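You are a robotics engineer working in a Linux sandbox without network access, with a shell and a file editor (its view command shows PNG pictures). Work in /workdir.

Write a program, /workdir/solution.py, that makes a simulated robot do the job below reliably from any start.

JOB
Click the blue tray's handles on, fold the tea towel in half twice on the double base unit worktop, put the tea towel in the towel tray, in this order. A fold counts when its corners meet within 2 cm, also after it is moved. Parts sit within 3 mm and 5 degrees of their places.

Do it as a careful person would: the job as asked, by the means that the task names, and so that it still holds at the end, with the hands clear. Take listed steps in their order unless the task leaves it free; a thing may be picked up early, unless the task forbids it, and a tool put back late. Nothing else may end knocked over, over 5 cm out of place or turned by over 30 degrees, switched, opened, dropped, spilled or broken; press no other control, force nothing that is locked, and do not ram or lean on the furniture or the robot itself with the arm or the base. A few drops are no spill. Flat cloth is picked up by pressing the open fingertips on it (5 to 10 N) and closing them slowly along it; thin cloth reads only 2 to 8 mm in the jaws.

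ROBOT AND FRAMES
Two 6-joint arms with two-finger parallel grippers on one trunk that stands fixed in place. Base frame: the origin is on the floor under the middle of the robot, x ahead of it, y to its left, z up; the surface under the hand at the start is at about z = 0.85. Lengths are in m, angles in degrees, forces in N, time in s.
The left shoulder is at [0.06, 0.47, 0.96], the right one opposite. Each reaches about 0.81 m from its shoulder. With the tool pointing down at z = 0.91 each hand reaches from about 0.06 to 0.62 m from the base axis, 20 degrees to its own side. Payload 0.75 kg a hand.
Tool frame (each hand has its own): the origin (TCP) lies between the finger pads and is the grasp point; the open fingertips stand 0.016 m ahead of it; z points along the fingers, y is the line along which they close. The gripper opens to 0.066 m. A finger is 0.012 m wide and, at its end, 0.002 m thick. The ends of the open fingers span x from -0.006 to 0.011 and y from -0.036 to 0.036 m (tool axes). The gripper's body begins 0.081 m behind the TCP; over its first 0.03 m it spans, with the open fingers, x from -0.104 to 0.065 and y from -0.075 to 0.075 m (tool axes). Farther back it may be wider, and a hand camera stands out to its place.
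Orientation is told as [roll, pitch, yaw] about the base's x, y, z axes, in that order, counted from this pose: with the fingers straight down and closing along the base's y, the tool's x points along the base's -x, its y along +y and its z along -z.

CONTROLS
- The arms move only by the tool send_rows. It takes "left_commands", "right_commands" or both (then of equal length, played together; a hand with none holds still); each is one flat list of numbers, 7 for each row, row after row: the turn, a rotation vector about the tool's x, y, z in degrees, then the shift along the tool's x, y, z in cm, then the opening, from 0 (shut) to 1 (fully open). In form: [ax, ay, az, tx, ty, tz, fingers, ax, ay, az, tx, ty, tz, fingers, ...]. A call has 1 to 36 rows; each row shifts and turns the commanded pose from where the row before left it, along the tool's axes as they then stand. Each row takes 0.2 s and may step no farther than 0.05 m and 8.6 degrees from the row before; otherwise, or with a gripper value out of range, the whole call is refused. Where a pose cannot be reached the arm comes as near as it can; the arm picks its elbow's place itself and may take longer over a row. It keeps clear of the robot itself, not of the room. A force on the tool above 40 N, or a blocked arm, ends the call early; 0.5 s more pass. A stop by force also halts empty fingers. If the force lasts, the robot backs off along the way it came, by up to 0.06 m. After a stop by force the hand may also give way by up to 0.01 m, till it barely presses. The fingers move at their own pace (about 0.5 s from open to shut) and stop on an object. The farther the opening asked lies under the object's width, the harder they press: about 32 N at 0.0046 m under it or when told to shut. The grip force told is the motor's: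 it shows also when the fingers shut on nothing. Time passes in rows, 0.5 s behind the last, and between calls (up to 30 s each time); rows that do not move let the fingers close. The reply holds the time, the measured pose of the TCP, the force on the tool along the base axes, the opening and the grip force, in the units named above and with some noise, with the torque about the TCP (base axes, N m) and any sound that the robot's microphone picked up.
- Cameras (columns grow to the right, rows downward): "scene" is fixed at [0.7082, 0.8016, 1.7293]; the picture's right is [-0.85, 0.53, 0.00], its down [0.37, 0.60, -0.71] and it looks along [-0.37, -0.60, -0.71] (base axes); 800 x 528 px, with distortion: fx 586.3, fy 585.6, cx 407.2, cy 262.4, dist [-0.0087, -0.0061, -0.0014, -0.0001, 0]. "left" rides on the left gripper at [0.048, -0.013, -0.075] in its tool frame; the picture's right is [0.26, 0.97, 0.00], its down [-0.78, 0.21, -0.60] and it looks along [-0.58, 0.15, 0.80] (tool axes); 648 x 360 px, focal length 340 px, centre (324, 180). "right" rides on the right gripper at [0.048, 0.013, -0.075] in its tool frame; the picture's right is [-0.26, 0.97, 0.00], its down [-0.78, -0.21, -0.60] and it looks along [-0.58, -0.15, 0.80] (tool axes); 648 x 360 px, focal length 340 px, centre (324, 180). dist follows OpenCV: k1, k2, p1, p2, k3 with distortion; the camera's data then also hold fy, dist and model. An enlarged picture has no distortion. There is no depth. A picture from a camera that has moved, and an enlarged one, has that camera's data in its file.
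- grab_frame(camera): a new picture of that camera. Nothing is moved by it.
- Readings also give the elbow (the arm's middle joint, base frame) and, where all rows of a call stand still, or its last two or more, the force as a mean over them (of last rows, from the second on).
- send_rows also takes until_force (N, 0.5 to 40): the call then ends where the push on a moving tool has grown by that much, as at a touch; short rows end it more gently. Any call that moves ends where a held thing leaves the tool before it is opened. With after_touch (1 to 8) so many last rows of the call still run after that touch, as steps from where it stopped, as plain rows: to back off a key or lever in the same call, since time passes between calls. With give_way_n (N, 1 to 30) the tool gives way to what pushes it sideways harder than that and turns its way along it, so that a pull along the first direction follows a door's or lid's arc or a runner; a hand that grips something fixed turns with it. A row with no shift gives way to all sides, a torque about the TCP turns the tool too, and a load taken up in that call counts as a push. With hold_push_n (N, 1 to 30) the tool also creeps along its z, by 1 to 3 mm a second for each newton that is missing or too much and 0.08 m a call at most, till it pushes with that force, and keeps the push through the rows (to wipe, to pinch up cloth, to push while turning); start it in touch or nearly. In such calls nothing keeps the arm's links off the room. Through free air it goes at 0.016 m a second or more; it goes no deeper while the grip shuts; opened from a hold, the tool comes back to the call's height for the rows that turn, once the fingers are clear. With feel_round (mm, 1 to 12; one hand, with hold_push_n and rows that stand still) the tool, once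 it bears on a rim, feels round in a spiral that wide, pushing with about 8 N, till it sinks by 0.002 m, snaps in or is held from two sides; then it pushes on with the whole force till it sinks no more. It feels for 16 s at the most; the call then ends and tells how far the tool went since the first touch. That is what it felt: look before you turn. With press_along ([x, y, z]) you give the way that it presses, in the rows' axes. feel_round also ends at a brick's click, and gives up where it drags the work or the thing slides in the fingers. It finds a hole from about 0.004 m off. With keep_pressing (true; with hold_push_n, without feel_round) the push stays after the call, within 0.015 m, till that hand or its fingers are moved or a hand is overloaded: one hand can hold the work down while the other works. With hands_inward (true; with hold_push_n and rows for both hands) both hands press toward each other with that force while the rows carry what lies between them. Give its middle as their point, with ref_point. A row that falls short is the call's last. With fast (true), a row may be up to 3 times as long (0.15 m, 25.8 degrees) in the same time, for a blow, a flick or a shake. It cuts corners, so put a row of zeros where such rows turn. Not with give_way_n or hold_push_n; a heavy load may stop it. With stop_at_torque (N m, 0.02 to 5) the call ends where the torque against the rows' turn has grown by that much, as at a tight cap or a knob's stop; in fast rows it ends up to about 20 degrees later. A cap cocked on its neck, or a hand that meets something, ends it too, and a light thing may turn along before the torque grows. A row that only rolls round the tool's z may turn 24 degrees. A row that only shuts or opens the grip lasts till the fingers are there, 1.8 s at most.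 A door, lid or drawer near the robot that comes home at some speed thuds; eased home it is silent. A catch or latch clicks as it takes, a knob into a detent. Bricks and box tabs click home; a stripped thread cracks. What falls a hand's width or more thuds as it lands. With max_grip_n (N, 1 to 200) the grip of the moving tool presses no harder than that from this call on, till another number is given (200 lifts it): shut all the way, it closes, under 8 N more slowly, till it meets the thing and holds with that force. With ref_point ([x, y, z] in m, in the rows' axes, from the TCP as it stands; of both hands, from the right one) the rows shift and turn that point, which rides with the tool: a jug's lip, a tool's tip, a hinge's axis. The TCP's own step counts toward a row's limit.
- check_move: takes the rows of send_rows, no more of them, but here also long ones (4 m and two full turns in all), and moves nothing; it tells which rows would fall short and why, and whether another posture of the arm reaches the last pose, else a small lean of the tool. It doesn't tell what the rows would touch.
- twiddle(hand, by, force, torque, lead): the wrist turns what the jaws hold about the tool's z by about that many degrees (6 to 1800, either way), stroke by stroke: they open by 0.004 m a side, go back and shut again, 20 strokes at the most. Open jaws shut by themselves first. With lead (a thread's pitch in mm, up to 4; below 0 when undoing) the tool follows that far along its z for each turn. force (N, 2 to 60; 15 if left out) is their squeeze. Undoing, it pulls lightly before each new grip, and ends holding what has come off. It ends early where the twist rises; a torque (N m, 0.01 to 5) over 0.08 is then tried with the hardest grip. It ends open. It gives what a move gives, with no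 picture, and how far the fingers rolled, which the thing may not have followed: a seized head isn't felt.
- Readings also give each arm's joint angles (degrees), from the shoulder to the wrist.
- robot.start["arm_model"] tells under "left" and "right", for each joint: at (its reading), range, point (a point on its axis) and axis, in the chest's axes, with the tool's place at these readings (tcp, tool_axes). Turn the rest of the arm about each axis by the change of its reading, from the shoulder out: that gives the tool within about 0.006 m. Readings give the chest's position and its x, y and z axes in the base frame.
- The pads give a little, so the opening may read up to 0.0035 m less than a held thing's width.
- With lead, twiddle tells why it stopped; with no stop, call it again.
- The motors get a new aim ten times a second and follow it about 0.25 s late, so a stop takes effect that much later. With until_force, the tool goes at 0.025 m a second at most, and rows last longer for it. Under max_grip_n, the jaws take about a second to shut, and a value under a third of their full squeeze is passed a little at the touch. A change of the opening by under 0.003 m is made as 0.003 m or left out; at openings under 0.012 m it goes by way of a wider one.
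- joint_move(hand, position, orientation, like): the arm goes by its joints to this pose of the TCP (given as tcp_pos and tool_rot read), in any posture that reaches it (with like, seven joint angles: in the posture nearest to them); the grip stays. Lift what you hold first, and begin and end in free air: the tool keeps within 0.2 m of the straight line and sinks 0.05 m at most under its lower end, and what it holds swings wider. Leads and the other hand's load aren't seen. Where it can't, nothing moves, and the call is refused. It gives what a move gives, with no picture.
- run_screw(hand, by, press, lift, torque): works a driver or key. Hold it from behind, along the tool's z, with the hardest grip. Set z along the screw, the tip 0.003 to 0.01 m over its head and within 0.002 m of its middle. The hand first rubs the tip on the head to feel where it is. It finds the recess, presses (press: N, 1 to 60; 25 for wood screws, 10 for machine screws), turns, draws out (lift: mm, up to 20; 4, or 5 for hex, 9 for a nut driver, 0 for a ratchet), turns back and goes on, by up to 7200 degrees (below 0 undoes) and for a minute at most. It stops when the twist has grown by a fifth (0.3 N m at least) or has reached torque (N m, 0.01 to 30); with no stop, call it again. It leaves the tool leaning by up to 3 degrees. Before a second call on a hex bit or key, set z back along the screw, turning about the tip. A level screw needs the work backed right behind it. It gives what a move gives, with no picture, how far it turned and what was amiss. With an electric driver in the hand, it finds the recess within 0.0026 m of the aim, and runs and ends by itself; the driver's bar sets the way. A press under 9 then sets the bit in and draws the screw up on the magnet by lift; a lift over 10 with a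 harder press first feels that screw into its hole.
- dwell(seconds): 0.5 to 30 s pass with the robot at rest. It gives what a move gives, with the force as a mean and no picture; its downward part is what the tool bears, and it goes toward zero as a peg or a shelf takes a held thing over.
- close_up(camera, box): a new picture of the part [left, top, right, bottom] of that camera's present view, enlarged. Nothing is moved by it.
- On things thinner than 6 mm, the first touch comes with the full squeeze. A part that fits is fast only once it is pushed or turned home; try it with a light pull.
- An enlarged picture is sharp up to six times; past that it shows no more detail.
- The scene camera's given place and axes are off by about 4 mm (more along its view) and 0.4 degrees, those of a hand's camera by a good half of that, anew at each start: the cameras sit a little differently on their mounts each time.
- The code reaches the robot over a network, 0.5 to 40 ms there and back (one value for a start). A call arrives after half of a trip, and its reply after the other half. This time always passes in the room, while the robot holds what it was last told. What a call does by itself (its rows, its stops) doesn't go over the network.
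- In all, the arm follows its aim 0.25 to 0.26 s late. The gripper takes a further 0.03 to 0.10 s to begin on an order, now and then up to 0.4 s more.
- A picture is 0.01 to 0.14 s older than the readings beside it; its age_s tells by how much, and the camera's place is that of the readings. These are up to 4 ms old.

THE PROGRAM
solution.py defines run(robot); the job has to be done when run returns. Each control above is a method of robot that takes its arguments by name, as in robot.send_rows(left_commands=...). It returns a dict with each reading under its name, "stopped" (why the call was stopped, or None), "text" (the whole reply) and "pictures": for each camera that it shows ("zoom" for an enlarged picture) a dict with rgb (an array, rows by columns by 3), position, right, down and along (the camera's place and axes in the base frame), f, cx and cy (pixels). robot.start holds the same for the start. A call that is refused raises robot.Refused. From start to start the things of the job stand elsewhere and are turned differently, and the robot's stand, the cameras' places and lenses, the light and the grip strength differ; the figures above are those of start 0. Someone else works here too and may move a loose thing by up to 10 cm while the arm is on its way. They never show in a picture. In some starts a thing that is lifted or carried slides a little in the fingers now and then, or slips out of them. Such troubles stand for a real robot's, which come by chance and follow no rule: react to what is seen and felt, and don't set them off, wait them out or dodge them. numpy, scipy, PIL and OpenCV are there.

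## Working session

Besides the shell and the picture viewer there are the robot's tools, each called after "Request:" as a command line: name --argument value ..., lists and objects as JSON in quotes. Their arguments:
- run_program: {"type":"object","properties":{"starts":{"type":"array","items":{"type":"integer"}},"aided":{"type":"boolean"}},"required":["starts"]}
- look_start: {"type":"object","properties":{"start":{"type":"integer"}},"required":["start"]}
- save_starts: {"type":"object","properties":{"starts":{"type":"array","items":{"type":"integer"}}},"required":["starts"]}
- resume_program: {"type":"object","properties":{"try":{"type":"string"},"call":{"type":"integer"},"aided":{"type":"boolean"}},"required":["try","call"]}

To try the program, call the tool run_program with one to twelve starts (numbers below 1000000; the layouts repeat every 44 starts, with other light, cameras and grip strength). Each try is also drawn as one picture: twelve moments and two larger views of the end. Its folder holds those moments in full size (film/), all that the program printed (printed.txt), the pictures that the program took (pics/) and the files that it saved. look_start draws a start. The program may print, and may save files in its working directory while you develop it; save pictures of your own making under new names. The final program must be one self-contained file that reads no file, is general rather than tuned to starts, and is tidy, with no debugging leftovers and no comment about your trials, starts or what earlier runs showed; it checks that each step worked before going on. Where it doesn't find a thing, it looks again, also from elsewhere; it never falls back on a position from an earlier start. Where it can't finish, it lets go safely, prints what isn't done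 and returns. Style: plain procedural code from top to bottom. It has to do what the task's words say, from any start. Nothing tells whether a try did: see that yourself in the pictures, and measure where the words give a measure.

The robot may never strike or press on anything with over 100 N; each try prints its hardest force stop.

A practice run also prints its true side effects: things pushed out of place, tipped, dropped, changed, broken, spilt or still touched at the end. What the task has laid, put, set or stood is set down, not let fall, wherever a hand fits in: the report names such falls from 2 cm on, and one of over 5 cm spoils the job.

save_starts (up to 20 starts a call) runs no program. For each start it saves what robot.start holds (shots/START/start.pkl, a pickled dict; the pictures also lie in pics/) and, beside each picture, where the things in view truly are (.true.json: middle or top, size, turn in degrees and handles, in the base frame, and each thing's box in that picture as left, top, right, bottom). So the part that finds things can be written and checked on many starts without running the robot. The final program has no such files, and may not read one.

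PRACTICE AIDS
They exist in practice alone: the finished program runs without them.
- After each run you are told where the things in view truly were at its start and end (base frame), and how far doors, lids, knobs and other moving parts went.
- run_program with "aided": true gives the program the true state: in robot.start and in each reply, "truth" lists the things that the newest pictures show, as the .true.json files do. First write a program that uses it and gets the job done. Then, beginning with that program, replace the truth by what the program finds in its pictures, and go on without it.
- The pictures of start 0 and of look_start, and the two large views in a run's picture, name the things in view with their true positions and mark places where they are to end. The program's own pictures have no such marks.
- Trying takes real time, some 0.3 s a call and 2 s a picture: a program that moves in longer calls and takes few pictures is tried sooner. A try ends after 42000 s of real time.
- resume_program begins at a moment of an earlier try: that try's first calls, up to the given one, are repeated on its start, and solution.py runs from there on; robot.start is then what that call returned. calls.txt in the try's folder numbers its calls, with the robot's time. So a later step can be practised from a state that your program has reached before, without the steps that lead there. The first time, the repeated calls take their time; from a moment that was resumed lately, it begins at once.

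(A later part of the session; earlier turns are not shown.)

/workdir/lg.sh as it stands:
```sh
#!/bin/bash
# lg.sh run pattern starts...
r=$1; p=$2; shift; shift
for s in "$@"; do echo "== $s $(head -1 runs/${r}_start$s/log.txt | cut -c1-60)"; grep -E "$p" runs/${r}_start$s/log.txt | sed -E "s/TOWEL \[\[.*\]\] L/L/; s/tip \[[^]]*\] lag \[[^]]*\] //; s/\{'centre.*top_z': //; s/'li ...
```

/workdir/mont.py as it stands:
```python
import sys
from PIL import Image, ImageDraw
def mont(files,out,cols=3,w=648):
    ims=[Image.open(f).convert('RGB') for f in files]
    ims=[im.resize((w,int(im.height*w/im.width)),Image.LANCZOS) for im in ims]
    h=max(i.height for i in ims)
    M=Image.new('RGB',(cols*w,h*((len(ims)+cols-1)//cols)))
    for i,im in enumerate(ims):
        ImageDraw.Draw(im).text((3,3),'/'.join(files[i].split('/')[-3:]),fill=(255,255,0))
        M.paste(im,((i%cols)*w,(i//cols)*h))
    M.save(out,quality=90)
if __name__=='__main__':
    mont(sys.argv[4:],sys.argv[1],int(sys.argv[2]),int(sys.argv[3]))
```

```bash
cd /workdir && cat src/c_fold.py; head -60 runs/031_start727/log.txt | cut -c1-260
```

```text
# ---------------------------------------------------------------- calibration

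# How the cloth is taken at the worktop's edge: each hand's tilt, the roll, and the lower fingertip's way (ahead of and above the edge).
FIRST = {'left': -15, 'right': 10}, 42, [(-0.037, 0.012), (-0.035, -0.018), (-0.026, -0.028), (-0.01, -0.028), (-0.005, -0.007)]
SECOND = {'left': 34, 'right': 33}, 38, [(-0.033, 0.012), (-0.031, -0.018), (-0.02, -0.024), (-0.009, -0.024), (-0.004, -0.008)]
THIRD = {'right': 7}, 44, [(-0.046, 0.012), (-0.044, -0.018), (-0.028, -0.031), (-0.011, -0.031), (-0.007, -0.006)]
NEAREST = 0.212


def side_on(hand, tilt, roll, yaw=0):
    """Tool axes with the jaws along the heading yaw, the fingers tilted inward and rolled forward."""
    return turn(UP, yaw) @ turn(Y, -roll) @ lean(-90 * SIDE[hand], tilt)


def calibrate(robot, towel):
    """Learn the arms' flaws from how the hand cameras see the flat towel. Tells whether they saw enough."""
    def over(x, y, z, tilts, roll):
        return {hand: (*reaching(hand, flat(towel[0]) + [x, y * SIDE[hand], z], side_on(hand, tilts[hand], roll)), 1.) for hand in HANDS}

    first, second = FIRST[0], {hand: 25 for hand in HANDS}
    start = {hand: (*reaching(hand, flat(towel[0]) + [-0.12, 0.13 * SIDE[hand], 0.14], lean(-40 * SIDE[hand], 0)), 1.) for hand in HANDS}
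    tour = [[start], [over(-0.13, 0.145, 0.09, first, 0)], [over(-0.17, 0.145, 0.13, first, 45), over(-0.17, 0.145, 0.065, first, 45)],
            [over(-0.17, 0.1, 0.065, second, 45)], [over(-0.14, 0.11, 0.16, second, 45), over(0, 0.145, 0.14, first, 0)],
            [over(0.07, 0.145, 0.06, first, 0)], [over(0.07, 0.085, 0.05, second, 0)]]
    looks, good = {hand: [] for hand in HANDS}, []
    flaws.update({hand: np.zeros(len(DOUBT)) for hand in HANDS})
    for legs in tour:
        move(robot, *legs)
        for hand in HANDS:
            looks[hand].append((hand_view(robot, hand)[0], reading(hand), forward(hand, joints(hand))[1]))
    weight = 1 / np.r_[[0.0015] * 3, np.radians([0.6] * 3)]
    for hand in HANDS:
        mount[hand] = finger_mount(hand, [picture for picture, _, _ in looks[hand]])
        for spread in ([0.012, 0.012, 0.007, 0.05, 0.05, 0.05], [0.004, 0.004, 0.003, 0.02, 0.02, 0.02]):
            A, b = [np.diag(1 / DOUBT)], [np.zeros(len(DOUBT))]
            for picture, read, J in looks[hand]:
                guess = twisted(read, effects(read, J) @ flaws[hand])
                camera, share = match_stripes(picture, within(guess, mount[hand]), towel, guess[0], everywhere, np.array(spread))
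                seen = twist(read, within(camera, inverse(mount[hand])))
                if share > 0.65:
                    A.append(effects(read, J) * weight[:, None])
                    b.append(seen * weight)
                    if spread[0] > 0.01:
                        flaws[hand] = np.linalg.lstsq(np.vstack(A), np.concatenate(b), rcond=None)[0]
            flaws[hand] = np.linalg.lstsq(np.vstack(A), np.concatenate(b), rcond=None)[0]
        wanted[hand] = pose(hand)
        good.append(len(A) - 1)
    log('cal', good)  #DEV
    return min(good) >= 4


def feel_edge(robot, y):
    """The x of the worktop's near edge, found by touching it with the right fingertips, or None."""
    def leg(x, z):
        return {'right': (*at_tip([x, y, TOP + z], side_on('right', 10, 38)), 0.)}

    move(robot, leg(NEAREST, 0.12), leg(NEAREST, 0.02))
    move(robot, leg(NEAREST, -0.01), leg(NEAREST + 0.008, -0.01), step=0.015)
    edge = None
    for x in np.arange(NEAREST + 0.02, 0.4, 0.012):
        move(robot, leg(x, -0.01), touching=True)
        if x - tip('right')[0] > 0.007:
            edge = tip('right')[0] + 0.0015
            break
    back = tip('right')[0] - 0.02
    move(robot, leg(back, -0.01), leg(back, 0.1), step=0.025)
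    return edge


def get_bearings(robot):
    """Find the towel, calibrate the arms by it and feel for the worktop's edge. Gives the towel and the edge's x, or two Nones."""
    towel = np.array([0.45, 0.05, TOP + PLY]), np.eye(3)
    for _ in range(3):
        towel = find_layer(robot, towel, MIDDLE, everywhere, 0.28)[0]
        if towel is None:
            break
        if 'truth' in state: DEV['offset'] = (towel[0] - true_layer(true_corners() - DEV.get('offset', 0))[0]) * [1, 1, 0]; log('offset', mm(DEV['offset']))  #DEV
        TAG[0] = 'cal'  #DEV
        edge = feel_edge(robot, towel[0][1] - 0.1) if calibrate(robot, towel) else None
        if 'truth' in state and edge: log('EDGE', mm(edge - truth('double base unit worktop')[0]['top'][0] + 0.35 - DEV['offset'][0]))  #DEV
        park(robot)
        TAG[0] = 'flat'  #DEV
        if edge is not None and still_there(robot, towel, MIDDLE, everywhere):
            return towel, edge
    return None, None


# ---------------------------------------------------------------- the tray's handles

def along(frame):
    """The heading of the tool that has its jaws across a handle or a tongue."""
    return wrap(heading(frame[1][:, 1]) - 30, 180) + 30


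def aligned(frame, R):
    """The frame, turned end for end if that brings it nearer to these axes."""
    return frame[0], frame[1] if frame[1][:, 1] @ R[:, 1] > 0 else frame[1] @ turn(UP, 180)


def holds_handle():
    return opening['right'] < 0.1 and 0.016 < width('right') < 0.023


def in_hand(view, held, shift):
    """The held handle's pose on the tool, as the view shows it where it can."""
    spread = np.r_[shift / 2, shift, shift, 8 * shift, 4 * shift, 4 * shift]
    handle, share = fit_outline(view, HANDLE, within(pose('right'), held), spread, 0.012 * UP)
    log('   held', round(share, 2), mm(relative(pose('right'), handle)[0] - held[0]), Rot.from_matrix(relative(pose('right'), handle)[1] @ held[1].T).as_rotvec(degrees=True).round(1))  #DEV
    return relative(pose('right'), handle) if share > 0.3 else held


def holding_at(place, axes, held):
    """The tool's pose that puts the held handle at the place, lined up with the axes."""
    return within(aligned((place, axes), pose('right')[1] @ held[1]), inverse(held))


def leave_handle(robot):
    here = pose('right')
    move(robot, {'right': here}, touching=True)
    jaws(robot, ['right'], 0.04)
    move(robot, {'right': (here[0] + 0.06 * UP, here[1])}, step=0.02)


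def pick_handle(robot, handle):
    """Take the handle by the long sides of its block. Gives its pose on the tool and where it stood, or two Nones."""
    def leg(back, z, gap):
        return {'right': (*at_tip(handle[0] - back * way(along(handle)) + z * UP, lean(along(handle), 0)), gap / JAW)}

    move(robot, leg(0.03, 0.14, JAW), leg(0.03, 0.075, JAW))
    TAG[0] = 'handle'; before = handle  #DEV
    handle, share = fit_outline(hand_view(robot, 'right'), HANDLE, handle, spread_of(0.008, 4, 0.002, 1))
    log('HANDLE', round(share, 2), 'vs scene', mm(handle[0] - before[0]), 'yaw %.1f' % wrap(along(handle) - along(before), 180))  #DEV
    if share < 0.6:
        return None, None
    move(robot, leg(0, 0.06, 0.042), leg(0, 0.03, 0.042), step=0.02)
    move(robot, leg(0, 0.007, 0.042), step=0.012)
    jaws(robot, ['right'], 0, 5, max_grip_n=200)
    show('gripped', ['right'])  #DEV
    place, axes = relative(pose('right'), handle)
    held = place * [1, 0, 1], aligned((place, DOWN @ turn(UP, 90)), axes)[1]
    if holds_handle():
        move(robot, shifted(['right'], 0.012 * UP), step=0.012)
    if not holds_handle():
        leave_handle(robot)
        return None, None
    TAG[0] = 'held'  #DEV
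    return in_hand(hand_view(robot, 'right'), held, 0.003), handle


def set_on_tongue(robot, held, tray, outward):
    """Carry the held handle to the tongue that lies in this direction and set it on. Gives the seat and the handle's pose on the tool, or two Nones."""
    def seat():
        return max(seats(tray), key=lambda seat: seat[0] @ outward)

    def leg(inward, back, z, force=0):
        place = seat()[0] + inward * unit(tray[0] - seat()[0]) - back * way(along(seat())) + z * UP
        return {'right': pressed('right', holding_at(place, seat()[1], held), -force * UP)}

    def look(shift):
        view = hand_view(robot, 'right')
        seen, share = fit_outline(view, TRAY, tray, spread_of(shift, 300 * shift, shift / 3, 100 * shift), relative(tray, seat())[0])
        log('TONGUE', round(share, 2), mm(relative(seat(), max(seats(seen), key=lambda seat: seat[0] @ outward))[0]), Rot.from_matrix(seen[1] @ tray[1].T).as_rotvec(degrees=True).round(1))  #DEV
        return seen, share, in_hand(view, held, 0.0015)

    move(robot, shifted(['right'], 0.03 * UP), step=0.02)
    for nudge in (0, 0, 0.002, -0.002):
        move(robot, leg(0.04, 0.03, 0.018), step=0.02)
        TAG[0] = 'tongue'  #DEV
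        seen, share, held = look(0.005)
        if not holds_handle():
            break
        if share < 0.2:
            tray = tray_in(robot)[0] or tray
            continue
        tray = seen
        move(robot, leg(0, 0, 0.026), leg(0, 0, 0.016), step=0.015)
        TAG[0] = 'over'  #DEV
        tray, _, held = look(0.0015)
        move(robot, leg(nudge, 0, 0.024), leg(nudge, 0, 0.0145), step=0.012)
        move(robot, leg(nudge, 0, 0.005, 2), leg(0, 0, 0.002, 4), step=0.005, touching=True)
        log('   seat', np.round(1000 * relative(seat(), within(pose('right'), held))[0], 1), np.round(state['right_contact_force']).tolist())  #DEV
        if holds_handle() and relative(seat(), within(pose('right'), held))[0][2] < 0.007:
            return seat(), held
        move(robot, leg(0, 0, 0.024), step=0.012)
    return None, None


def press_home(robot, seat, held):
    """Press the held handle down till it snaps; if it doesn't, let it right itself and press on its block. Tells whether it snapped."""
    def snapped(goal, forces):
        for force in forces:
            move(robot, {'right': pressed('right', goal, -force * UP)}, step=0.005, touching=True)
            jaws(robot, ['right'], opening['right'] * JAW, 1)
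            log('   press', force, np.round(1000 * relative(seat, (tip('right'), np.eye(3)))[0], 1), np.round(state['right_contact_force']).tolist())  #DEV
            if 'snap' in ' '.join(heard):
                return True
        return False

    done = snapped(holding_at(*seat, held), (10, 18, 26, 33))
    if not done:
        R = lean(along(seat), 0)
        move(robot, {'right': pose('right')}, touching=True)
        jaws(robot, ['right'], 0.03)
        move(robot, {'right': at_tip(seat[0] + 0.026 * UP, R)}, step=0.012)
        jaws(robot, ['right'], 0.013)
        done = snapped(at_tip(seat[0] + 0.016 * UP, R), (8, 16, 25, 33))
    leave_handle(robot)
    return done


def find_handle(robot):
    """A handle that stands loose in the tray and the tray, or two Nones."""
    tray, view = find_tray(robot)
    handle = tray and loose_handle(view, tray)
    if tray and not handle:
        tray, view = tray_in(robot, view_from_above(robot, 'right', tray[0]))
        handle = tray and loose_handle(view, tray)
    log('TRAY', tray and (mm(tray[0]), round(heading(tray[1][:, 0]), 1)), handle and mm(handle[0]), [(t['centre'], t['yaw'], t['tilt']) for t in truth('towel tray') + truth('tray handle')])  #DEV
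    return (handle, tray) if handle else (None, None)


def fit_handles(robot):
    """Click each handle onto a tongue of the tray. Gives the number that snapped on."""
    filled, snaps = [], 0
    for _ in range(6):
        TAG[0] = 'tray'  #DEV
        handle, tray = find_handle(robot)
        if handle is None:
            break
        free = [unit(seat[0] - tray[0]) for seat in seats(tray)]
        outward = max(free, key=lambda v: -v @ filled[0] if filled else v @ (handle[0] - tray[0]))
        held, stood = pick_handle(robot, handle)
        if held:
            heard.clear()
            seat, now_held = set_on_tongue(robot, held, (tray[0] + (stood[0] - handle[0]) * [1, 1, 0], tray[1]), outward)
            if seat:
                snaps += press_home(robot, seat, now_held)
                filled.append(outward)
            else:
                if holds_handle():
                    move(robot, *[{'right': holding_at(stood[0] + z * UP, stood[1], held)} for z in (0.055, 0.01, 0)], step=0.015)
                leave_handle(robot)
        park(robot)
        if len(filled) == 2:
            break
    log('SNAPS', snaps, dev_tray(robot, tray) if tray else '')  #DEV
    return snaps
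0.0 start
3.2    find here 0.66 [4, 28, 0]
3.2    find around 0.98 [2, 46, 0]
3.2 offset [4, -14, 0]
20.6 cal [7, 7]
39.3 EDGE 1
45.1    still 0.96 [0, 0, 0]
45.1    tray 0.62
45.1    handle 0.76
45.1 TRAY ([373, -294, 850], np.float64(172.8)) [341, -279, 854] [([0.369, -0.27, 0.876], 172.0, 0), ([0.425, -0.267, 0.877], 168.0, 0), ([0.335, -0.255, 0.877], 176.0, 0)]
51.3 HANDLE 0.99 vs scene [1, 8, -4] yaw 0.1
55.5    gripped r err [1, -1, -1] F [0, 0, 6] w 0.0189 
56.2    held 0.68 [0, 0, -4] [-0.2 -0.4  0.5]
58.5 TONGUE 0.38 [-1, -1, 0] [-0.   0.  -0.4]
58.5    held 0.72 [0, 0, 0] [0.1 0.  0.2]
60.2 TONGUE 0.19 [-1, 1, 0] [-0.  -0.   0.2]
60.2    held 0.38 [0, 0, -1] [ 0.2 -0.3 -0.1]
62.5    seat [0.5 0.5 2. ] [-0.0, -1.0, 12.0]
64.1    press 10 [0.1 1.2 3.7] [-1.0, -1.0, 22.0]
65.0    SOUND heard: snap
65.7    press 18 [0.5 1.7 2.8] [-2.0, -1.0, 22.0]
73.8    tray 0.6
73.8    handle 0.62
73.8 TRAY ([361, -281, 850], np.float64(-96.9)) [430, -290, 854] [([0.368, -0.271, 0.876], 173.0, 0), ([0.424, -0.268, 0.877], 169.0, 0), ([0.241, -0.254, 0.913], 172.0, 0)]
79.4 HANDLE 0.99 vs scene [-1, 7, -4] yaw 0.4
84.0    gripped r err [1, 0, -2] F [1, 0, 4] w 0.0189 
84.7    held 0.69 [0, 0, -3] [-0.3 -0.5  0.2]
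88.8 TONGUE 0.36 [-2, 17, 3] [ 0.2 -0.6 -0.4]
88.8    held 0.64 [0, 0, 0] [-0.   0.1 -0.1]
90.7 TONGUE 0.02 [0, 0, 0] [-0.  0.  0.]
90.7    held 0.11 [0, 2, 0] [-0.1 -0.   0. ]
93.0    seat [ 0.9  0.  -0.5] [-0.0, -0.0, 1.0]
94.6    press 10 [ 2.  -3.2 -3.2] [0.0, 0.0, 2.0]
96.2    press 18 [ 3.1 -5.6 -7.3] [-1.0, 0.0, 2.0]
97.8    press 26 [  4.6  -8.  -10.5] [0.0, -1.0, 3.0]
99.2    press 33 [  5.2  -9.6 -12.6] [2.0, -1.0, 4.0]
105.7    press 8 [ 0.2 -1.8 13. ] [0.0, -0.0, 2.0]
107.3    press 16 [ 0.9 -5.   8.7] [0.0, -0.0, 2.0]
108.9    press 25 [ 1.8 -8.7  2.6] [0.0, -0.0, 1.0]
110.3    press 33 [  2.6 -10.7  -0.3] [1.0, -0.0, 3.0]
116.2 SNAPS 1 [(26, 0), (23, 0), (63, 0)]
117.2    tray 0.64
117.2    find here 0.97 [0, 0, 0]
117.2 SLID [-29, -68] true [-32, -66] z [5, 4]
124.4    still 0.95 [0, 0, 0]
135.9    find here 0.9 [2, 1, 0]
135.9 SLID [19, 16] true [16, 18] z [-3, -3]
142.0 LOOK take1 left 0.98 vs scene [-1, 0, -1]
142.0 LOOK take1 right 0.92 vs scene [2, 1, 0]
144.3    under l err [0, 0, 0] F [0, 3, 2] w 0.0659 r err [1, -1, 1] F [0, -4, 2] w 0.0636 
150.3    shut l err [0, -1, -1] F [0, -1, 1] w 0.0019 r err [3, -2, 3] F [0, -2, 1] w 0.0019 
151.4 TAB1 left 0.83 taut [-15, 16] true (tool) [19, 1, -8] drawn [-13, -2] [-14, -2]
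151.4 TAB1 right 0.83 taut [-12, -11] true (tool) [5, 3, -16] drawn [-17, -2] [-16, -3]
168.5 RES1 left miss [10, 7, 2] aimed [12, 6] tip-low [-8, -7, 8] tab [3, 14, 13] hand [1, 0] low moved [-2, 0] [0, -1] [0, 0]
168.5 RES1 right miss [-11, 9, 1] aimed [-12, 7] tip-low [-27, 21, 8] tab [-3, -10, 15] hand [0, 2] low moved [2, 0] [1, 0] [-1, -1]
168.5    find here 0.79 [0, -2, 0]
168.5 STRIP [[11, 7], [-14, 8]]
175.3    still 0.74 [0, 1, 0]
187.5    find here 0.8 [0, -7, 0]
187.5 TURNED off [[0, -12, 0], [-5, -13, 0]] true over [12, 19] z [0, -7] pairs [7, -10, 2] [7, 12, 7]
```

```bash
cd /workdir && cat src/bb_find.py; ls runs/031_start727 | head -80
```

```text
# ---------------------------------------------------------------- finding things
# A thing's shape is a list of convex parts, each given by its corners; its origin is the middle of its foot.

def block(xs, ys, zs):
    return np.array([[x, y, z] for x in xs for y in ys for z in zs])


def tray_shape():
    corners = [[i * (0.1062 + 0.0115 * np.cos(t)), j * (0.0935 + 0.0115 * np.sin(t)), z]
               for i in (1, -1) for j in (1, -1) for t in np.linspace(0, np.pi / 2, 4) for z in (0.001, 0.0396)]
    ledge = block([0.1157, 0.1377], [-0.03, 0.03], [0.0285, LEDGE])
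    tongue = np.vstack([block([0.1252, 0.1308], [-0.02, 0.02], [LEDGE, 0.049]), block([0.1267, 0.1293], [-0.0185, 0.0185], [TONGUE_TOP])])
    return [np.array(corners)] + [part * [side, 1, 1] for side in (1, -1) for part in (ledge, tongue)]


def handle_shape():
    bend = [(0.0117 + 0.0093 * np.cos(t), 0.0329 + 0.0093 * np.sin(t), t) for t in np.linspace(0, np.pi / 2, 3)]
    half = [(0.021, 0.016, 0)] + bend
    t = np.linspace(0, 2 * np.pi, 12, endpoint=False)
    rings = [[0, y, z] + 0.0046 * np.c_[np.sin(t), np.cos(t) * np.cos(a), np.cos(t) * np.sin(a)]
             for y, z, a in half + [(-y, z, np.pi - a) for y, z, a in half[::-1]]]
    return [block([-0.01, 0.01], [-0.0265, 0.0265], [0, 0.016])] + [np.vstack(pair) for pair in zip(rings, rings[1:])]


def stripe_pieces():
    pieces = []
    for u0, u1, v0, v1 in STRIPES:
        u, v = (np.linspace(a, b, 11 if b - a == 1 else 2) for a, b in ((u0, u1), (v0, v1)))
        pieces += [cloth(*np.meshgrid(u[i:i + 2], v[j:j + 2])).reshape(4, 2) for i in range(len(u) - 1) for j in range(len(v) - 1)]
    return pieces


FLOOR, LEDGE, TONGUE_TOP, TONGUE_OUT = 0.004, 0.04, 0.052, 0.128
TRAY, HANDLE = tray_shape(), handle_shape()
CELL = 0.002
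FINGER_ROW = 85


def shadow(points, place):
    """The spots of the worktop that the points hide from a camera at the place."""
    return place[:2] + (points - place)[:, :2] * (place[2] - TOP) / np.maximum(place[2] - points[:, 2:], 0.005)


def placed(shape, frame):
    return [frame[0] + part @ frame[1].T for part in shape]


def from_above(view, values, middle, radius):
    """The picture's values on a grid of the worktop: rows go along x, columns along y."""
    steps = np.arange(-round(radius / CELL), round(radius / CELL) + 1) * CELL
    pixels = project(view[0], flat(middle) + np.stack(np.meshgrid(steps, steps, [0], indexing='ij'), -1)[:, :, 0], view[1])
    return cv2.remap(np.float32(values), np.float32(pixels), None, cv2.INTER_LINEAR)


def drawn(view, parts, middle, radius):
    """The cells of such a grid that the parts cover."""
    half = round(radius / CELL)
    cover = np.zeros((2 * half + 1,) * 2, np.float32)
    for part in parts:
        cells = (shadow(part, view[1][0]) - middle[:2])[:, ::-1] / CELL + half
        cv2.fillConvexPoly(cover, cv2.convexHull(np.int32(cells * 16)), 1, shift=4)
    return cover


def search(view, evidence, shape, size, middle, yaws):
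    """The pose at which the shape covers the most evidence."""
    found = []
    for yaw in yaws:
        cover = drawn(view, placed(shape, (middle, turn(UP, yaw))), middle, size)
        score = cv2.filter2D(evidence, -1, cover, borderType=cv2.BORDER_CONSTANT)
        cell = np.array(np.unravel_index(score.argmax(), score.shape))
        found.append((score.max(), (middle + np.r_[cell - len(score) // 2, 0] * CELL, turn(UP, yaw))))
    return max(found, key=lambda one: one[0])[1]


def outline(shape, frame, place, step):
    """Points of the shape's outline as seen from the place, and the way that it runs at each, in the shape's axes."""
    hulls, points, runs, owners = [], [], [], []
    for owner, part in enumerate(shape):
        spots = np.float32(shadow(frame[0] + part @ frame[1].T, place))
        order = cv2.convexHull(spots, returnPoints=False)[:, 0]
        hulls.append(spots[order])
        for a, b in zip(part[order], np.roll(part[order], -1, 0)):
            count = round(np.linalg.norm(b - a) / step)
            points += [a + (b - a) * (i + 0.5) / count for i in range(count)]
            runs += [b - a] * count
            owners += [owner] * count
    points, runs = np.array(points), np.array(runs)
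    spots, free = shadow(frame[0] + points @ frame[1].T, place), np.ones(len(points), bool)
    for owner, hull in enumerate(hulls):
        side, off = np.roll(hull, -1, 0) - hull, spots[:, None] - hull
        free &= ((side[:, 0] * off[..., 1] - side[:, 1] * off[..., 0]).min(1) <= 0) | (np.array(owners) == owner)
    return points[free], runs[free]


def evened(picture):
    """The picture's colours, scaled so that the deep blue in it is of a set lightness."""
    rgb = cv2.GaussianBlur(np.float32(picture['rgb']), (0, 0), 0.7)
    deep = rgb[..., 2][rgb[..., 2] > 2 * rgb[..., 0] + 12]
    return rgb * 130 / np.median(deep) if len(deep) > 500 else rgb


def borders(rgb, pixels, normals, reach, blue_inside):
    """How far along each outward normal the nearest border between deep blue and grey lies, or nan."""
    steps = np.arange(-reach - 3, reach + 3.1, 0.5)
    lines = cv2.remap(rgb, np.float32(pixels[:, None] + steps[:, None] * normals[:, None]), None, cv2.INTER_LINEAR, borderMode=cv2.BORDER_REPLICATE)
    blue = (lines[..., 2] - lines[..., 0]) / (lines[..., 2] + lines[..., 0] + 25)
    inner, outer = np.s_[:, :-12], np.s_[:, 12:]
    deep, grey = (inner, outer) if blue_inside else (outer, inner)
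    change = np.linalg.norm(lines[:, 2:] - lines[:, :-2], axis=2)
    before, here, after = change[:, 4:-6], change[:, 5:-5], change[:, 6:-4]
    no_finger = (lines.max(2)[grey] > 45) | (pixels[:, 1:] < FINGER_ROW)
    fits = (blue[deep] > 0.25) & (blue[deep] - blue[grey] > 0.14) & no_finger & (here >= before) & (here > after) & (here > 5)
    merit = fits * np.sqrt(here) * np.exp(-0.5 * (steps[6:-6] / reach) ** 2)
    offsets = steps[6:-6] + 0.25 * (before - after) / np.minimum(before - 2 * here + after, -1e-6)
    return np.where(fits.any(1), offsets[np.arange(len(pixels)), merit.argmax(1)], np.nan)


def fit_outline(view, shape, frame, spread, pivot=np.zeros(3)):
    """Shift and turn the frame about its pivot, by about the spread, till the shape's outline fits the picture.

    Gives the frame and the share of the outline in view that fits."""
    picture, camera = view
    rgb = evened(picture)
    scale = picture['f'] / np.linalg.norm(frame[0] + frame[1] @ pivot - camera[0])

    def moved(change):
        R = Rot.from_rotvec(change[3:] * spread[3:]).as_matrix()
        return within(frame, (change[:3] * spread[:3] + pivot - R @ pivot, R))

    def seen(points, change):
        return project(picture, placed([points], moved(change))[0], camera)

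    change = np.zeros(6)
    for reach in np.geomspace(max(4, 2.5 * spread[:3].max() * scale), 3, 6).round():
        points, runs = outline(shape, moved(change), camera[0], 0.003 if shape is TRAY else 0.0015)
        pixels = seen(points, change)
        inside = ((pixels > 4) & (pixels < np.array(rgb.shape[1::-1]) - 5)).all(1)
        if shape is TRAY:
            inside &= points[:, 2] > 0.025  # lower down, the steel mirrors the blue
        if inside.sum() < 15:
            return frame, 0.
        points, pixels = points[inside], pixels[inside]
        normals = (seen(points + 0.01 * runs[inside], change) - pixels)[:, ::-1] * [-1, 1]
        normals /= np.linalg.norm(normals, axis=1, keepdims=True) + 1e-12
        offsets = borders(rgb, pixels, normals, reach, shape is TRAY)
        found = np.isfinite(offsets)

        def off(change):
            return (((seen(points, change) - pixels) * normals).sum(1) - offsets)[found]

        def misfit(change):
            miss = off(change) / max(0.7, reach / 5)
            return np.r_[np.sign(miss) * np.sqrt(np.log1p(miss ** 2) * 0.5), change]

        change = least_squares(misfit, change, max_nfev=15).x
    dev_outline(view, shape, moved(change), (pixels + offsets[:, None] * normals)[found], np.sum(np.abs(off(change)) < 1.5) / len(points))  #DEV
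    return moved(change), np.sum(np.abs(off(change)) < 1.5) / len(points)


def spread_of(shift, spin, height=1e-6, tilt=1e-4):
    return np.r_[shift, shift, height, np.radians([tilt, tilt, spin])]


def blue_or_grey(view, middle, radius):
    """From above: 1 where the picture is deep blue, -1 where it is grey, 0 where it is too dark to tell."""
    blue, light = colours(view[0])
    return from_above(view, np.clip((blue - 0.24) / 0.08, -1, 1) * (light > 25), middle, radius)


def spot_layer(view, layer, focus, shown):
    """A rough place for the shown part of the layer, searched for in a wide ring about its last place."""
    blue, light = colours(view[0])
    middle = on(layer, focus)
    stripes = from_above(view, np.clip(blue, 0, 0.3) * (light > 30), middle, 0.42)
    stripes = cv2.morphologyEx(stripes, cv2.MORPH_TOPHAT, np.ones((9, 9)))
    shape = [on(layer, piece) - middle for piece in stripe_pieces() if shown(piece).all()]
    found = search(view, stripes - cv2.GaussianBlur(stripes, (0, 0), 6), shape, 0.25, middle, range(-45, 46, 3))
    return within(found, (layer[0] - middle, layer[1]))


def find_layer(robot, layer, focus, shown, radius):
    """The layer as it lies now and the view that shows it, or two Nones.

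    It is looked for where it is expected, then all around, then with the hand cameras."""
    middle, best = on(layer, focus), (0.6, None, None)
    for look in ('here', 'around') + HANDS:
        guess = layer
        if look != 'here':
            view = scene_view(robot, middle, 0.42) if look == 'around' else view_from_above(robot, look, middle)
            guess = spot_layer(view, layer, focus, shown)
        if look in HANDS:
            park(robot)
        else:
            view = scene_view(robot, on(guess, focus), radius)
        seen, share = locate(view, guess, focus, shown, 0.01, 5)
        log('   find', look, round(share, 2), mm(on(seen, focus) - middle))  #DEV
        if np.linalg.norm(on(seen, focus) - on(guess, focus)) < 0.02:
            best = max(best, (share, seen, view), key=lambda fit: fit[0])
        if best[0] > (0.72 if look == 'here' else 0.65):
            break
    return best[1:]


def still_there(robot, layer, focus, shown):
    seen, share = locate(scene_view(robot, on(layer, focus), 0.25), layer, focus, shown, 0.004, 1.5)
    log('   still', round(share, 2), mm(on(seen, focus) - on(layer, focus)))  #DEV
    return share > 0.5 and np.linalg.norm(on(seen, focus) - on(layer, focus)) < 0.008


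def tray_in(robot, view=None):
    """The tray as this view or else the scene camera shows it, and the view; or two Nones."""
    middle, radius = np.array([0.42, -0.3, TOP]), 0.38
    wide = view or scene_view(robot, middle, radius)
    place, axes = search(wide, np.maximum(blue_or_grey(wide, middle, radius), -0.3), TRAY, 0.22, middle, range(0, 180, 4))
    view = view or scene_view(robot, place, 0.2)
    guesses = [(place + shift * unit(place - view[1][0]), turn(UP, spin) @ axes) for spin in (0, 90) for shift in (0, 0.015, 0.03)]
    tray, share = max((fit_outline(view, TRAY, guess, spread_of(0.006, 3)) for guess in guesses), key=lambda fit: fit[1])
    log('   tray', round(share, 2))  #DEV
    return (tray, view) if share > 0.4 else (None, None)


def find_tray(robot):
    tray, view = tray_in(robot)
    for y in (-0.25, -0.45):
        if tray is None:
            tray, view = tray_in(robot, view_from_above(robot, 'right', np.array([0.44, y, TOP])))
    return tray, view


def seats(tray):
    return [within(tray, (np.array([side * TONGUE_OUT, 0, LEDGE]), np.eye(3))) for side in (1, -1)]


def loose_handle(view, tray):
    """A handle that stands in the tray, or None."""
    def cover(shape, frame):
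        return drawn(view, placed(shape, frame), tray[0], 0.22)

    inside = cover([block([-0.112, 0.112], [-0.099, 0.099], [LEDGE])], tray) > sum(cover(HANDLE, seat) for seat in seats(tray))
    light = from_above(view, evened(view[0]).max(2), tray[0], 0.22) > 85
    evidence = np.float32(np.where(inside, np.minimum(-blue_or_grey(view, tray[0], 0.22), light), -0.5))
    for _ in range(3):
        handle, share = fit_outline(view, HANDLE, search(view, evidence, HANDLE, 0.08, tray[0] + FLOOR * UP, range(0, 180, 6)), spread_of(0.003, 5))
        log('   handle', round(share, 2))  #DEV
        if share > 0.45:
            return handle
        evidence[cover(HANDLE, handle) > 0] = -1
    return None
calls.txt
f000_start.jpg
f002_start.jpg
f017_flat.jpg
f033_flat.jpg
f034_flat.jpg
f035_flat.jpg
f036_take1.jpg
f037_take1.jpg
f038_drawn1.jpg
f042_strip.jpg
f043_strip.jpg
f044_turned.jpg
f045_turned.jpg
f046_turned.jpg
f047_take2.jpg
f048_take2.jpg
f049_far2.jpg
f055_packet.jpg
f056_packet.jpg
f057_packet.jpg
f058_take3.jpg
film
film.png
k000_start_z.png
k001_start_z.png
k002_start_z.png
k003_cal_l.png
k004_cal_r.png
k005_cal_l.png
k006_cal_r.png
k007_cal_l.png
k008_cal_r.png
k009_cal_l.png
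k010_cal_r.png
k011_cal_l.png
k012_cal_r.png
k013_cal_l.png
k014_cal_r.png
k015_cal_l.png
k016_cal_r.png
k017_flat_z.png
k018_tray_z.png
k019_tray_z.png
k020_handle_r.png
k021_held_r.png
k022_tongue_r.png
k023_over_r.png
k024_tray_z.png
k025_tray_z.png
k026_handle_r.png
k027_held_r.png
k028_tongue_r.png
k029_over_r.png
k030_over_z.png
k031_over_z.png
k032_over_z.png
k033_flat_z.png
k034_flat_z.png
k035_flat_z.png
k036_take1_l.png
k037_take1_r.png
k038_drawn1_z.png
k039_hover1_z.png
k040_down_z.png
k041_fold1_z.png
k042_strip_z.png
k043_strip_z.png
k044_turned_z.png
k045_turned_z.png
k046_turned_z.png
k047_take2_l.png
k048_take2_r.png
k049_far2_z.png
k050_hover2_z.png
k051_down_z.png
k052_fold2_z.png
k053_fold2_z.png
k054_fold2_z.png
k055_packet_z.png
```

```bash
cd /workdir && W=260 ./lg.sh 031 'RES1|STRIP|RES2|HELD3|LAID|END|SNAPS|UNDONE' 727 739 711 745 706 733 | cut -c1-200
```

```text
== 727 0.0 start
116.2 SNAPS 1 [(26, 0), (23, 0), (63, 0)]
168.5 RES1 left miss [10, 7, 2] aimed [12, 6] tip-low [-8, -7, 8] tab [3, 14, 13] hand [1, 0] low moved [-2, 0] [0, -1] [0, 0]
168.5 RES1 right miss [-11, 9, 1] aimed [-12, 7] tip-low [-27, 21, 8] tab [-3, -10, 15] hand [0, 2] low moved [2, 0] [1, 0] [-1, -1]
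168.5 STRIP [[11, 7], [-14, 8]]
243.0 RES2 max 16 [[3,-4,-3],[-1,5,3],[1,-7,4],[-4,7,-3]] miss [1, -3, 6] tip-low [-14, 19, 13] tab [[-3, -8, 7], [-6, -19, 14]] hand [0, 1] low moved [6, 3] [2, -3] [0, 0] yaw -14.2
277.0 HELD3 max 20 [[-5,0,2],[2,-2,-1],[-5,4,7],[7,-1,-8]] [[-1, 6, -31], [1, 3, -25], [-6, 2, -34], [2, 4, -16]]
297.9 LAID max 18 [[5,1,4],[-5,2,-2],[2,-1,8],[-2,-2,-10]] [4, 10, 24]
305.9 END max 15 [[6,4,-4],[-7,-1,2],[4,1,5],[-2,-5,-4]] [-91, 73, 9] pale -0.90
306.9 UNDONE ['clicking the handles on']
== 739 0.0 start
103.6 SNAPS 2 [(26, 0), (63, 0), (63, 0)]
155.9 RES1 left miss [11, 6, 2] aimed [12, 6] tip-low [-6, -9, 8] tab [2, 14, 15] hand [-1, 0] low moved [-2, 0] [0, 0] [0, 0]
155.9 RES1 right miss [-12, 9, 3] aimed [-12, 7] tip-low [-29, 22, 11] tab [0, -10, 14] hand [-1, 0] low moved [2, 1] [0, 0] [0, -1]
155.9 STRIP [[12, 6], [-15, 7]]
233.1 RES2 max 18 [[4,-4,-4],[-1,5,2],[1,-9,4],[-3,7,-4]] miss [-1, -4, 7] tip-low [-17, 20, 12] tab [[-1, -9, 8], [-2, -22, 16]] hand [1, 1] low moved [5, 3] [3, -2] [1, 0] yaw -9.3
267.5 HELD3 max 22 [[-4,-1,2],[3,-3,-2],[-5,5,9],[7,-1,-9]] [[6, 1, -26], [9, -1, -19], [-1, -3, -31], [8, 1, -11]]
284.1 LAID max 21 [[-2,3,4],[-1,-4,-2],[3,4,9],[0,-3,-11]] [-8, 1, 18]
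292.1 END max 18 [[-7,5,-3],[4,-8,2],[3,7,5],[1,-3,-4]] [-84, 67, 9] pale -0.73
292.1 UNDONE []
== 711 0.0 start
97.2 SNAPS 2 [(26, 0), (63, 0), (63, 0)]
149.5 RES1 left miss [14, 2, 4] aimed [12, 6] tip-low [-3, -11, 9] tab [-2, 13, 12] hand [1, -1] low moved [-5, 0] [0, -1] [0, 0]
149.5 RES1 right miss [-16, 6, 1] aimed [-12, 7] tip-low [-31, 17, 6] tab [-2, -6, 18] hand [0, -1] low moved [5, 0] [3, -1] [-1, 0]
155.3 STRIP [[10, 7], [-15, 8]]
229.8 RES2 max 23 [[0,-5,-3],[3,7,2],[3,-11,4],[-4,9,-4]] miss [5, -4, 7] tip-low [-11, 15, 14] tab [[-3, -4, 8], [-4, -21, 12]] hand [0, 2] low moved [2, 1] [1, -1] [2, -1] yaw -4.4
275.4 HELD3 max 26 [[-2,3,0],[2,-8,-1],[-8,6,9],[8,-2,-10]] [[0, 3, -30], [12, 0, -28], [-4, 1, -40], [7, 2, -17]]
293.4 LAID max 27 [[5,-2,1],[-8,5,-1],[6,0,13],[-3,-3,-12]] [1, 10, 23]
301.0 END max 19 [[8,-1,-2],[-10,3,2],[9,1,4],[-7,-3,-3]] [85, -75, 8] pale -0.84
301.0 UNDONE []
== 745 0.0 start
97.0 SNAPS 2 [(26, 0), (63, 0), (63, 0)]
149.7 RES1 left miss [17, 5, 0] aimed [12, 6] tip-low [-7, -6, 10] tab [2, 11, 14] hand [2, 0] low moved [-3, -1] [1, 0] [1, 0]
149.7 RES1 right miss [-9, 8, 3] aimed [-12, 7] tip-low [-28, 21, 9] tab [-2, -10, 13] hand [1, -1] low moved [3, 0] [0, -1] [-1, 0]
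149.7 STRIP [[15, 7], [-10, 8]]
226.6 RES2 max 17 [[3,-9,-4],[0,6,2],[0,-5,8],[-4,7,-4]] miss [0, 2, 9] tip-low [-15, 19, 16] tab [[-1, -4, 5], [-3, -13, 11]] hand [1, 2] low moved [3, 2] [4, -2] [1, 1] yaw -8.1
261.4 HELD3 max 18 [[-6,4,4],[2,-5,-1],[-3,2,7],[6,-2,-8]] [[-6, 0, -31], [4, -2, -23], [-4, -4, -31], [2, 0, -15]]
279.2 LAID max 18 [[7,-2,5],[-5,3,-2],[0,0,8],[-2,-1,-10]] [3, 10, 22]
287.4 END max 20 [[10,4,-4],[-9,-1,2],[2,-2,6],[-4,-2,-4]] [85, -73, 9] pale -0.89
287.4 UNDONE []
== 706 0.0 start
94.5 SNAPS 2 [(26, 0), (63, 0), (63, 0)]
147.6 RES1 left miss [10, 8, 2] aimed [12, 6] tip-low [-6, -6, 10] tab [1, 14, 13] hand [0, 2] low moved [-6, -1] [3, 1] [0, -1]
147.6 RES1 right miss [-13, 10, 2] aimed [-12, 7] tip-low [-40, 23, 10] tab [0, -6, 20] hand [-1, 0] low moved [9, 0] [0, -1] [0, 0]
147.6 STRIP [[11, 7], [-15, 7]]
225.4 RES2 max 17 [[3,-7,-4],[-1,8,2],[2,-5,5],[-5,3,-4]] miss [2, 3, 8] tip-low [-17, 23, 14] tab [[0, -7, 9], [-1, -20, 17]] hand [0, 1] low moved [2, 2] [4, -3] [0, 1] yaw -5.7
270.4 HELD3 max 20 [[-7,2,3],[3,-6,-3],[-4,1,8],[7,3,-9]] [[0, 5, -33], [9, 2, -23], [0, -1, -35], [1, 3, -15]]
288.2 LAID max 23 [[6,0,6],[-7,5,-3],[1,1,10],[1,-6,-12]] [5, 11, 25]
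296.1 END max 19 [[9,4,-2],[-10,1,1],[4,1,3],[-4,-5,-4]] [91, -74, 8] pale -0.83
296.1 UNDONE []
== 733 0.0 start
95.3 SNAPS 2 [(26, 0), (63, 0), (63, 0)]
146.6 RES1 left miss [11, 7, 3] aimed [12, 6] tip-low [-7, -7, 6] tab [-1, 16, 12] hand [-1, -1] low moved [-5, -1] [0, 0] [0, 1]
146.6 RES1 right miss [-11, 8, 1] aimed [-12, 7] tip-low [-28, 19, 9] tab [0, -12, 13] hand [0, 1] low moved [3, 0] [1, 0] [0, 0]
146.6 STRIP [[13, 5], [-12, 6]]
240.4 RES2 max 18 [[3,-4,-4],[0,4,3],[1,-7,4],[-4,8,-4]] miss [1, -4, 8] tip-low [-16, 19, 10] tab [[-1, -9, 9], [-3, -19, 16]] hand [-1, 2] low moved [4, 3] [2, 1] [1, 0] yaw -9.4
276.9 HELD3 max 22 [[-4,1,2],[2,-2,0],[-5,3,8],[8,-1,-9]] [[1, 2, -31], [5, -1, -25], [-1, -1, -35], [5, 1, -15]]
294.6 LAID max 21 [[4,1,3],[-4,1,-1],[2,0,9],[-1,-3,-12]] [1, 11, 25]
302.5 END max 16 [[6,5,-3],[-8,-2,3],[4,1,4],[-3,-4,-3]] [88, -73, 8] pale -0.75
302.5 UNDONE []
```

```bash
cd /workdir && ls runs/031_start727/o02* && python mont.py v/m.png 3 1500 $(ls runs/031_start727/o025_tray_*.jpg | head -6)
```

```text
runs/031_start727/o020_handle_8.jpg
runs/031_start727/o021_held_9.jpg
runs/031_start727/o022_tongue_10.jpg
runs/031_start727/o022_tongue_11.jpg
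runs/031_start727/o023_over_12.jpg
runs/031_start727/o023_over_13.jpg
runs/031_start727/o025_tray_14.jpg
runs/031_start727/o025_tray_15.jpg
runs/031_start727/o025_tray_16.jpg
runs/031_start727/o025_tray_17.jpg
runs/031_start727/o025_tray_18.jpg
runs/031_start727/o025_tray_19.jpg
runs/031_start727/o025_tray_20.jpg
runs/031_start727/o026_handle_21.jpg
runs/031_start727/o027_held_22.jpg
runs/031_start727/o028_tongue_23.jpg
runs/031_start727/o028_tongue_24.jpg
runs/031_start727/o029_over_25.jpg
runs/031_start727/o029_over_26.jpg
```

View /workdir/v/m.png

```text
read_image /workdir/v/m.png failed: ret.returncode=1, ret.stderr=b'convert: the picture is 4500x1968 pixels; each side may be at most 4096\n'
```

```bash
cd /workdir && python mont.py v/m.png 3 520 $(ls runs/031_start727/o025_tray_*.jpg | head -6)
```

```text
(no output)
```

View /workdir/v/m.png

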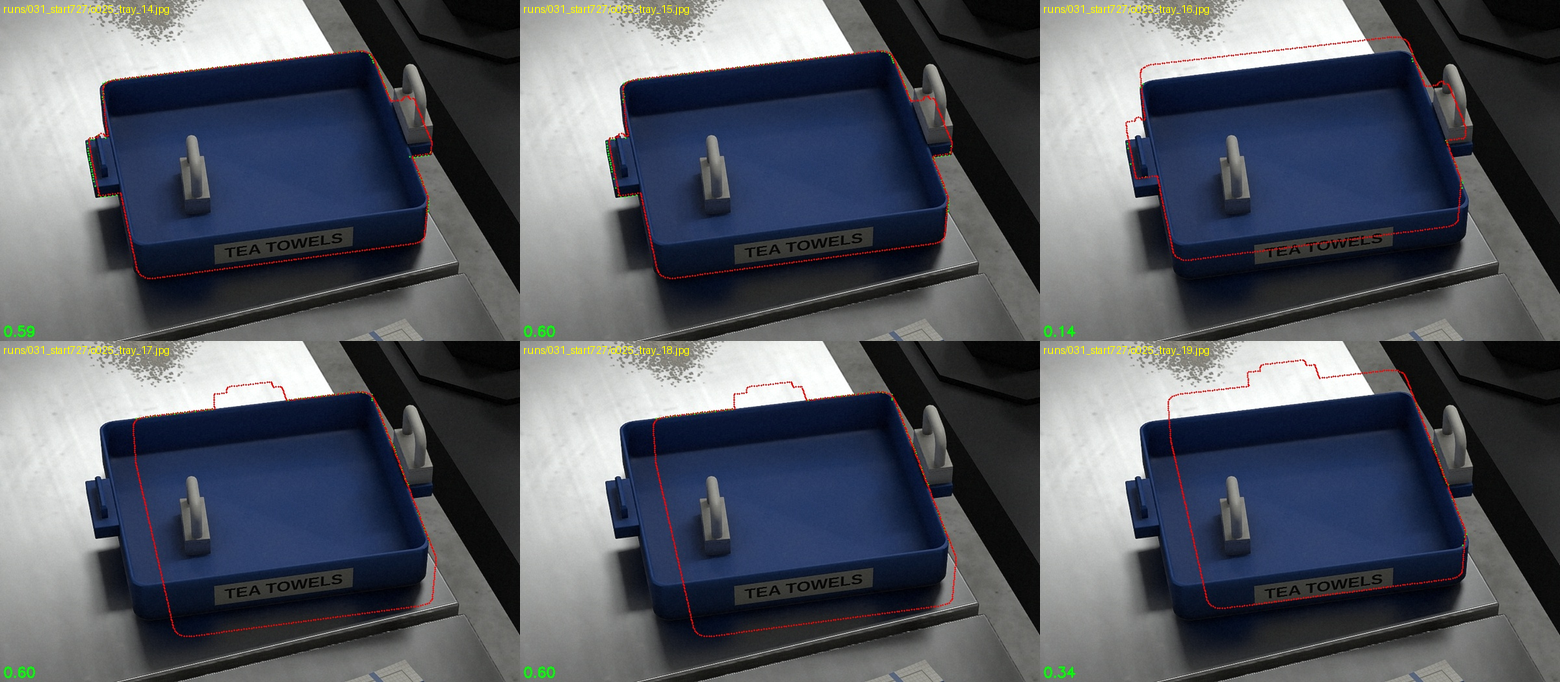

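```bash
cd /workdir && cat t_tray.py; nproc
```

```text
import pickle,numpy as np,cv2,solution as S,glob,sys
from solution import *
S.log=lambda *a:None;S.dev_outline=lambda *a:None;S.dev_draw=lambda *a:None
from multiprocessing import Pool
from t_under import view
def one(d):
    m,K=pickle.load(open(d+'/kept.pkl','rb'));out=[]
    tt=[t for k in K for t in k['truth'] or [] if t['name']=='towel tray'][-1]
    for tag in ('tray','tray3'):
        i=[i for i,k in enumerate(K) if k['tag']==tag][0]; v=view(d,K,i); middle=np.array([0.42,-0.3,TOP])
        for lo in (-1,-0.3):
            p,a=search(v,np.maximum(blue_or_grey(v,middle,0.38),lo),TRAY,0.22,middle,range(0,180,4)); out.append(int(1000*np.linalg.norm(p[:2]-tt['centre'][:2])))
    return d,out
if __name__=='__main__':
    for l in Pool(8).map(one,sorted(sum([glob.glob('runs/%s_*'%a) for a in sys.argv[2:]],[]))): print(l[1],end=' ')
2
```

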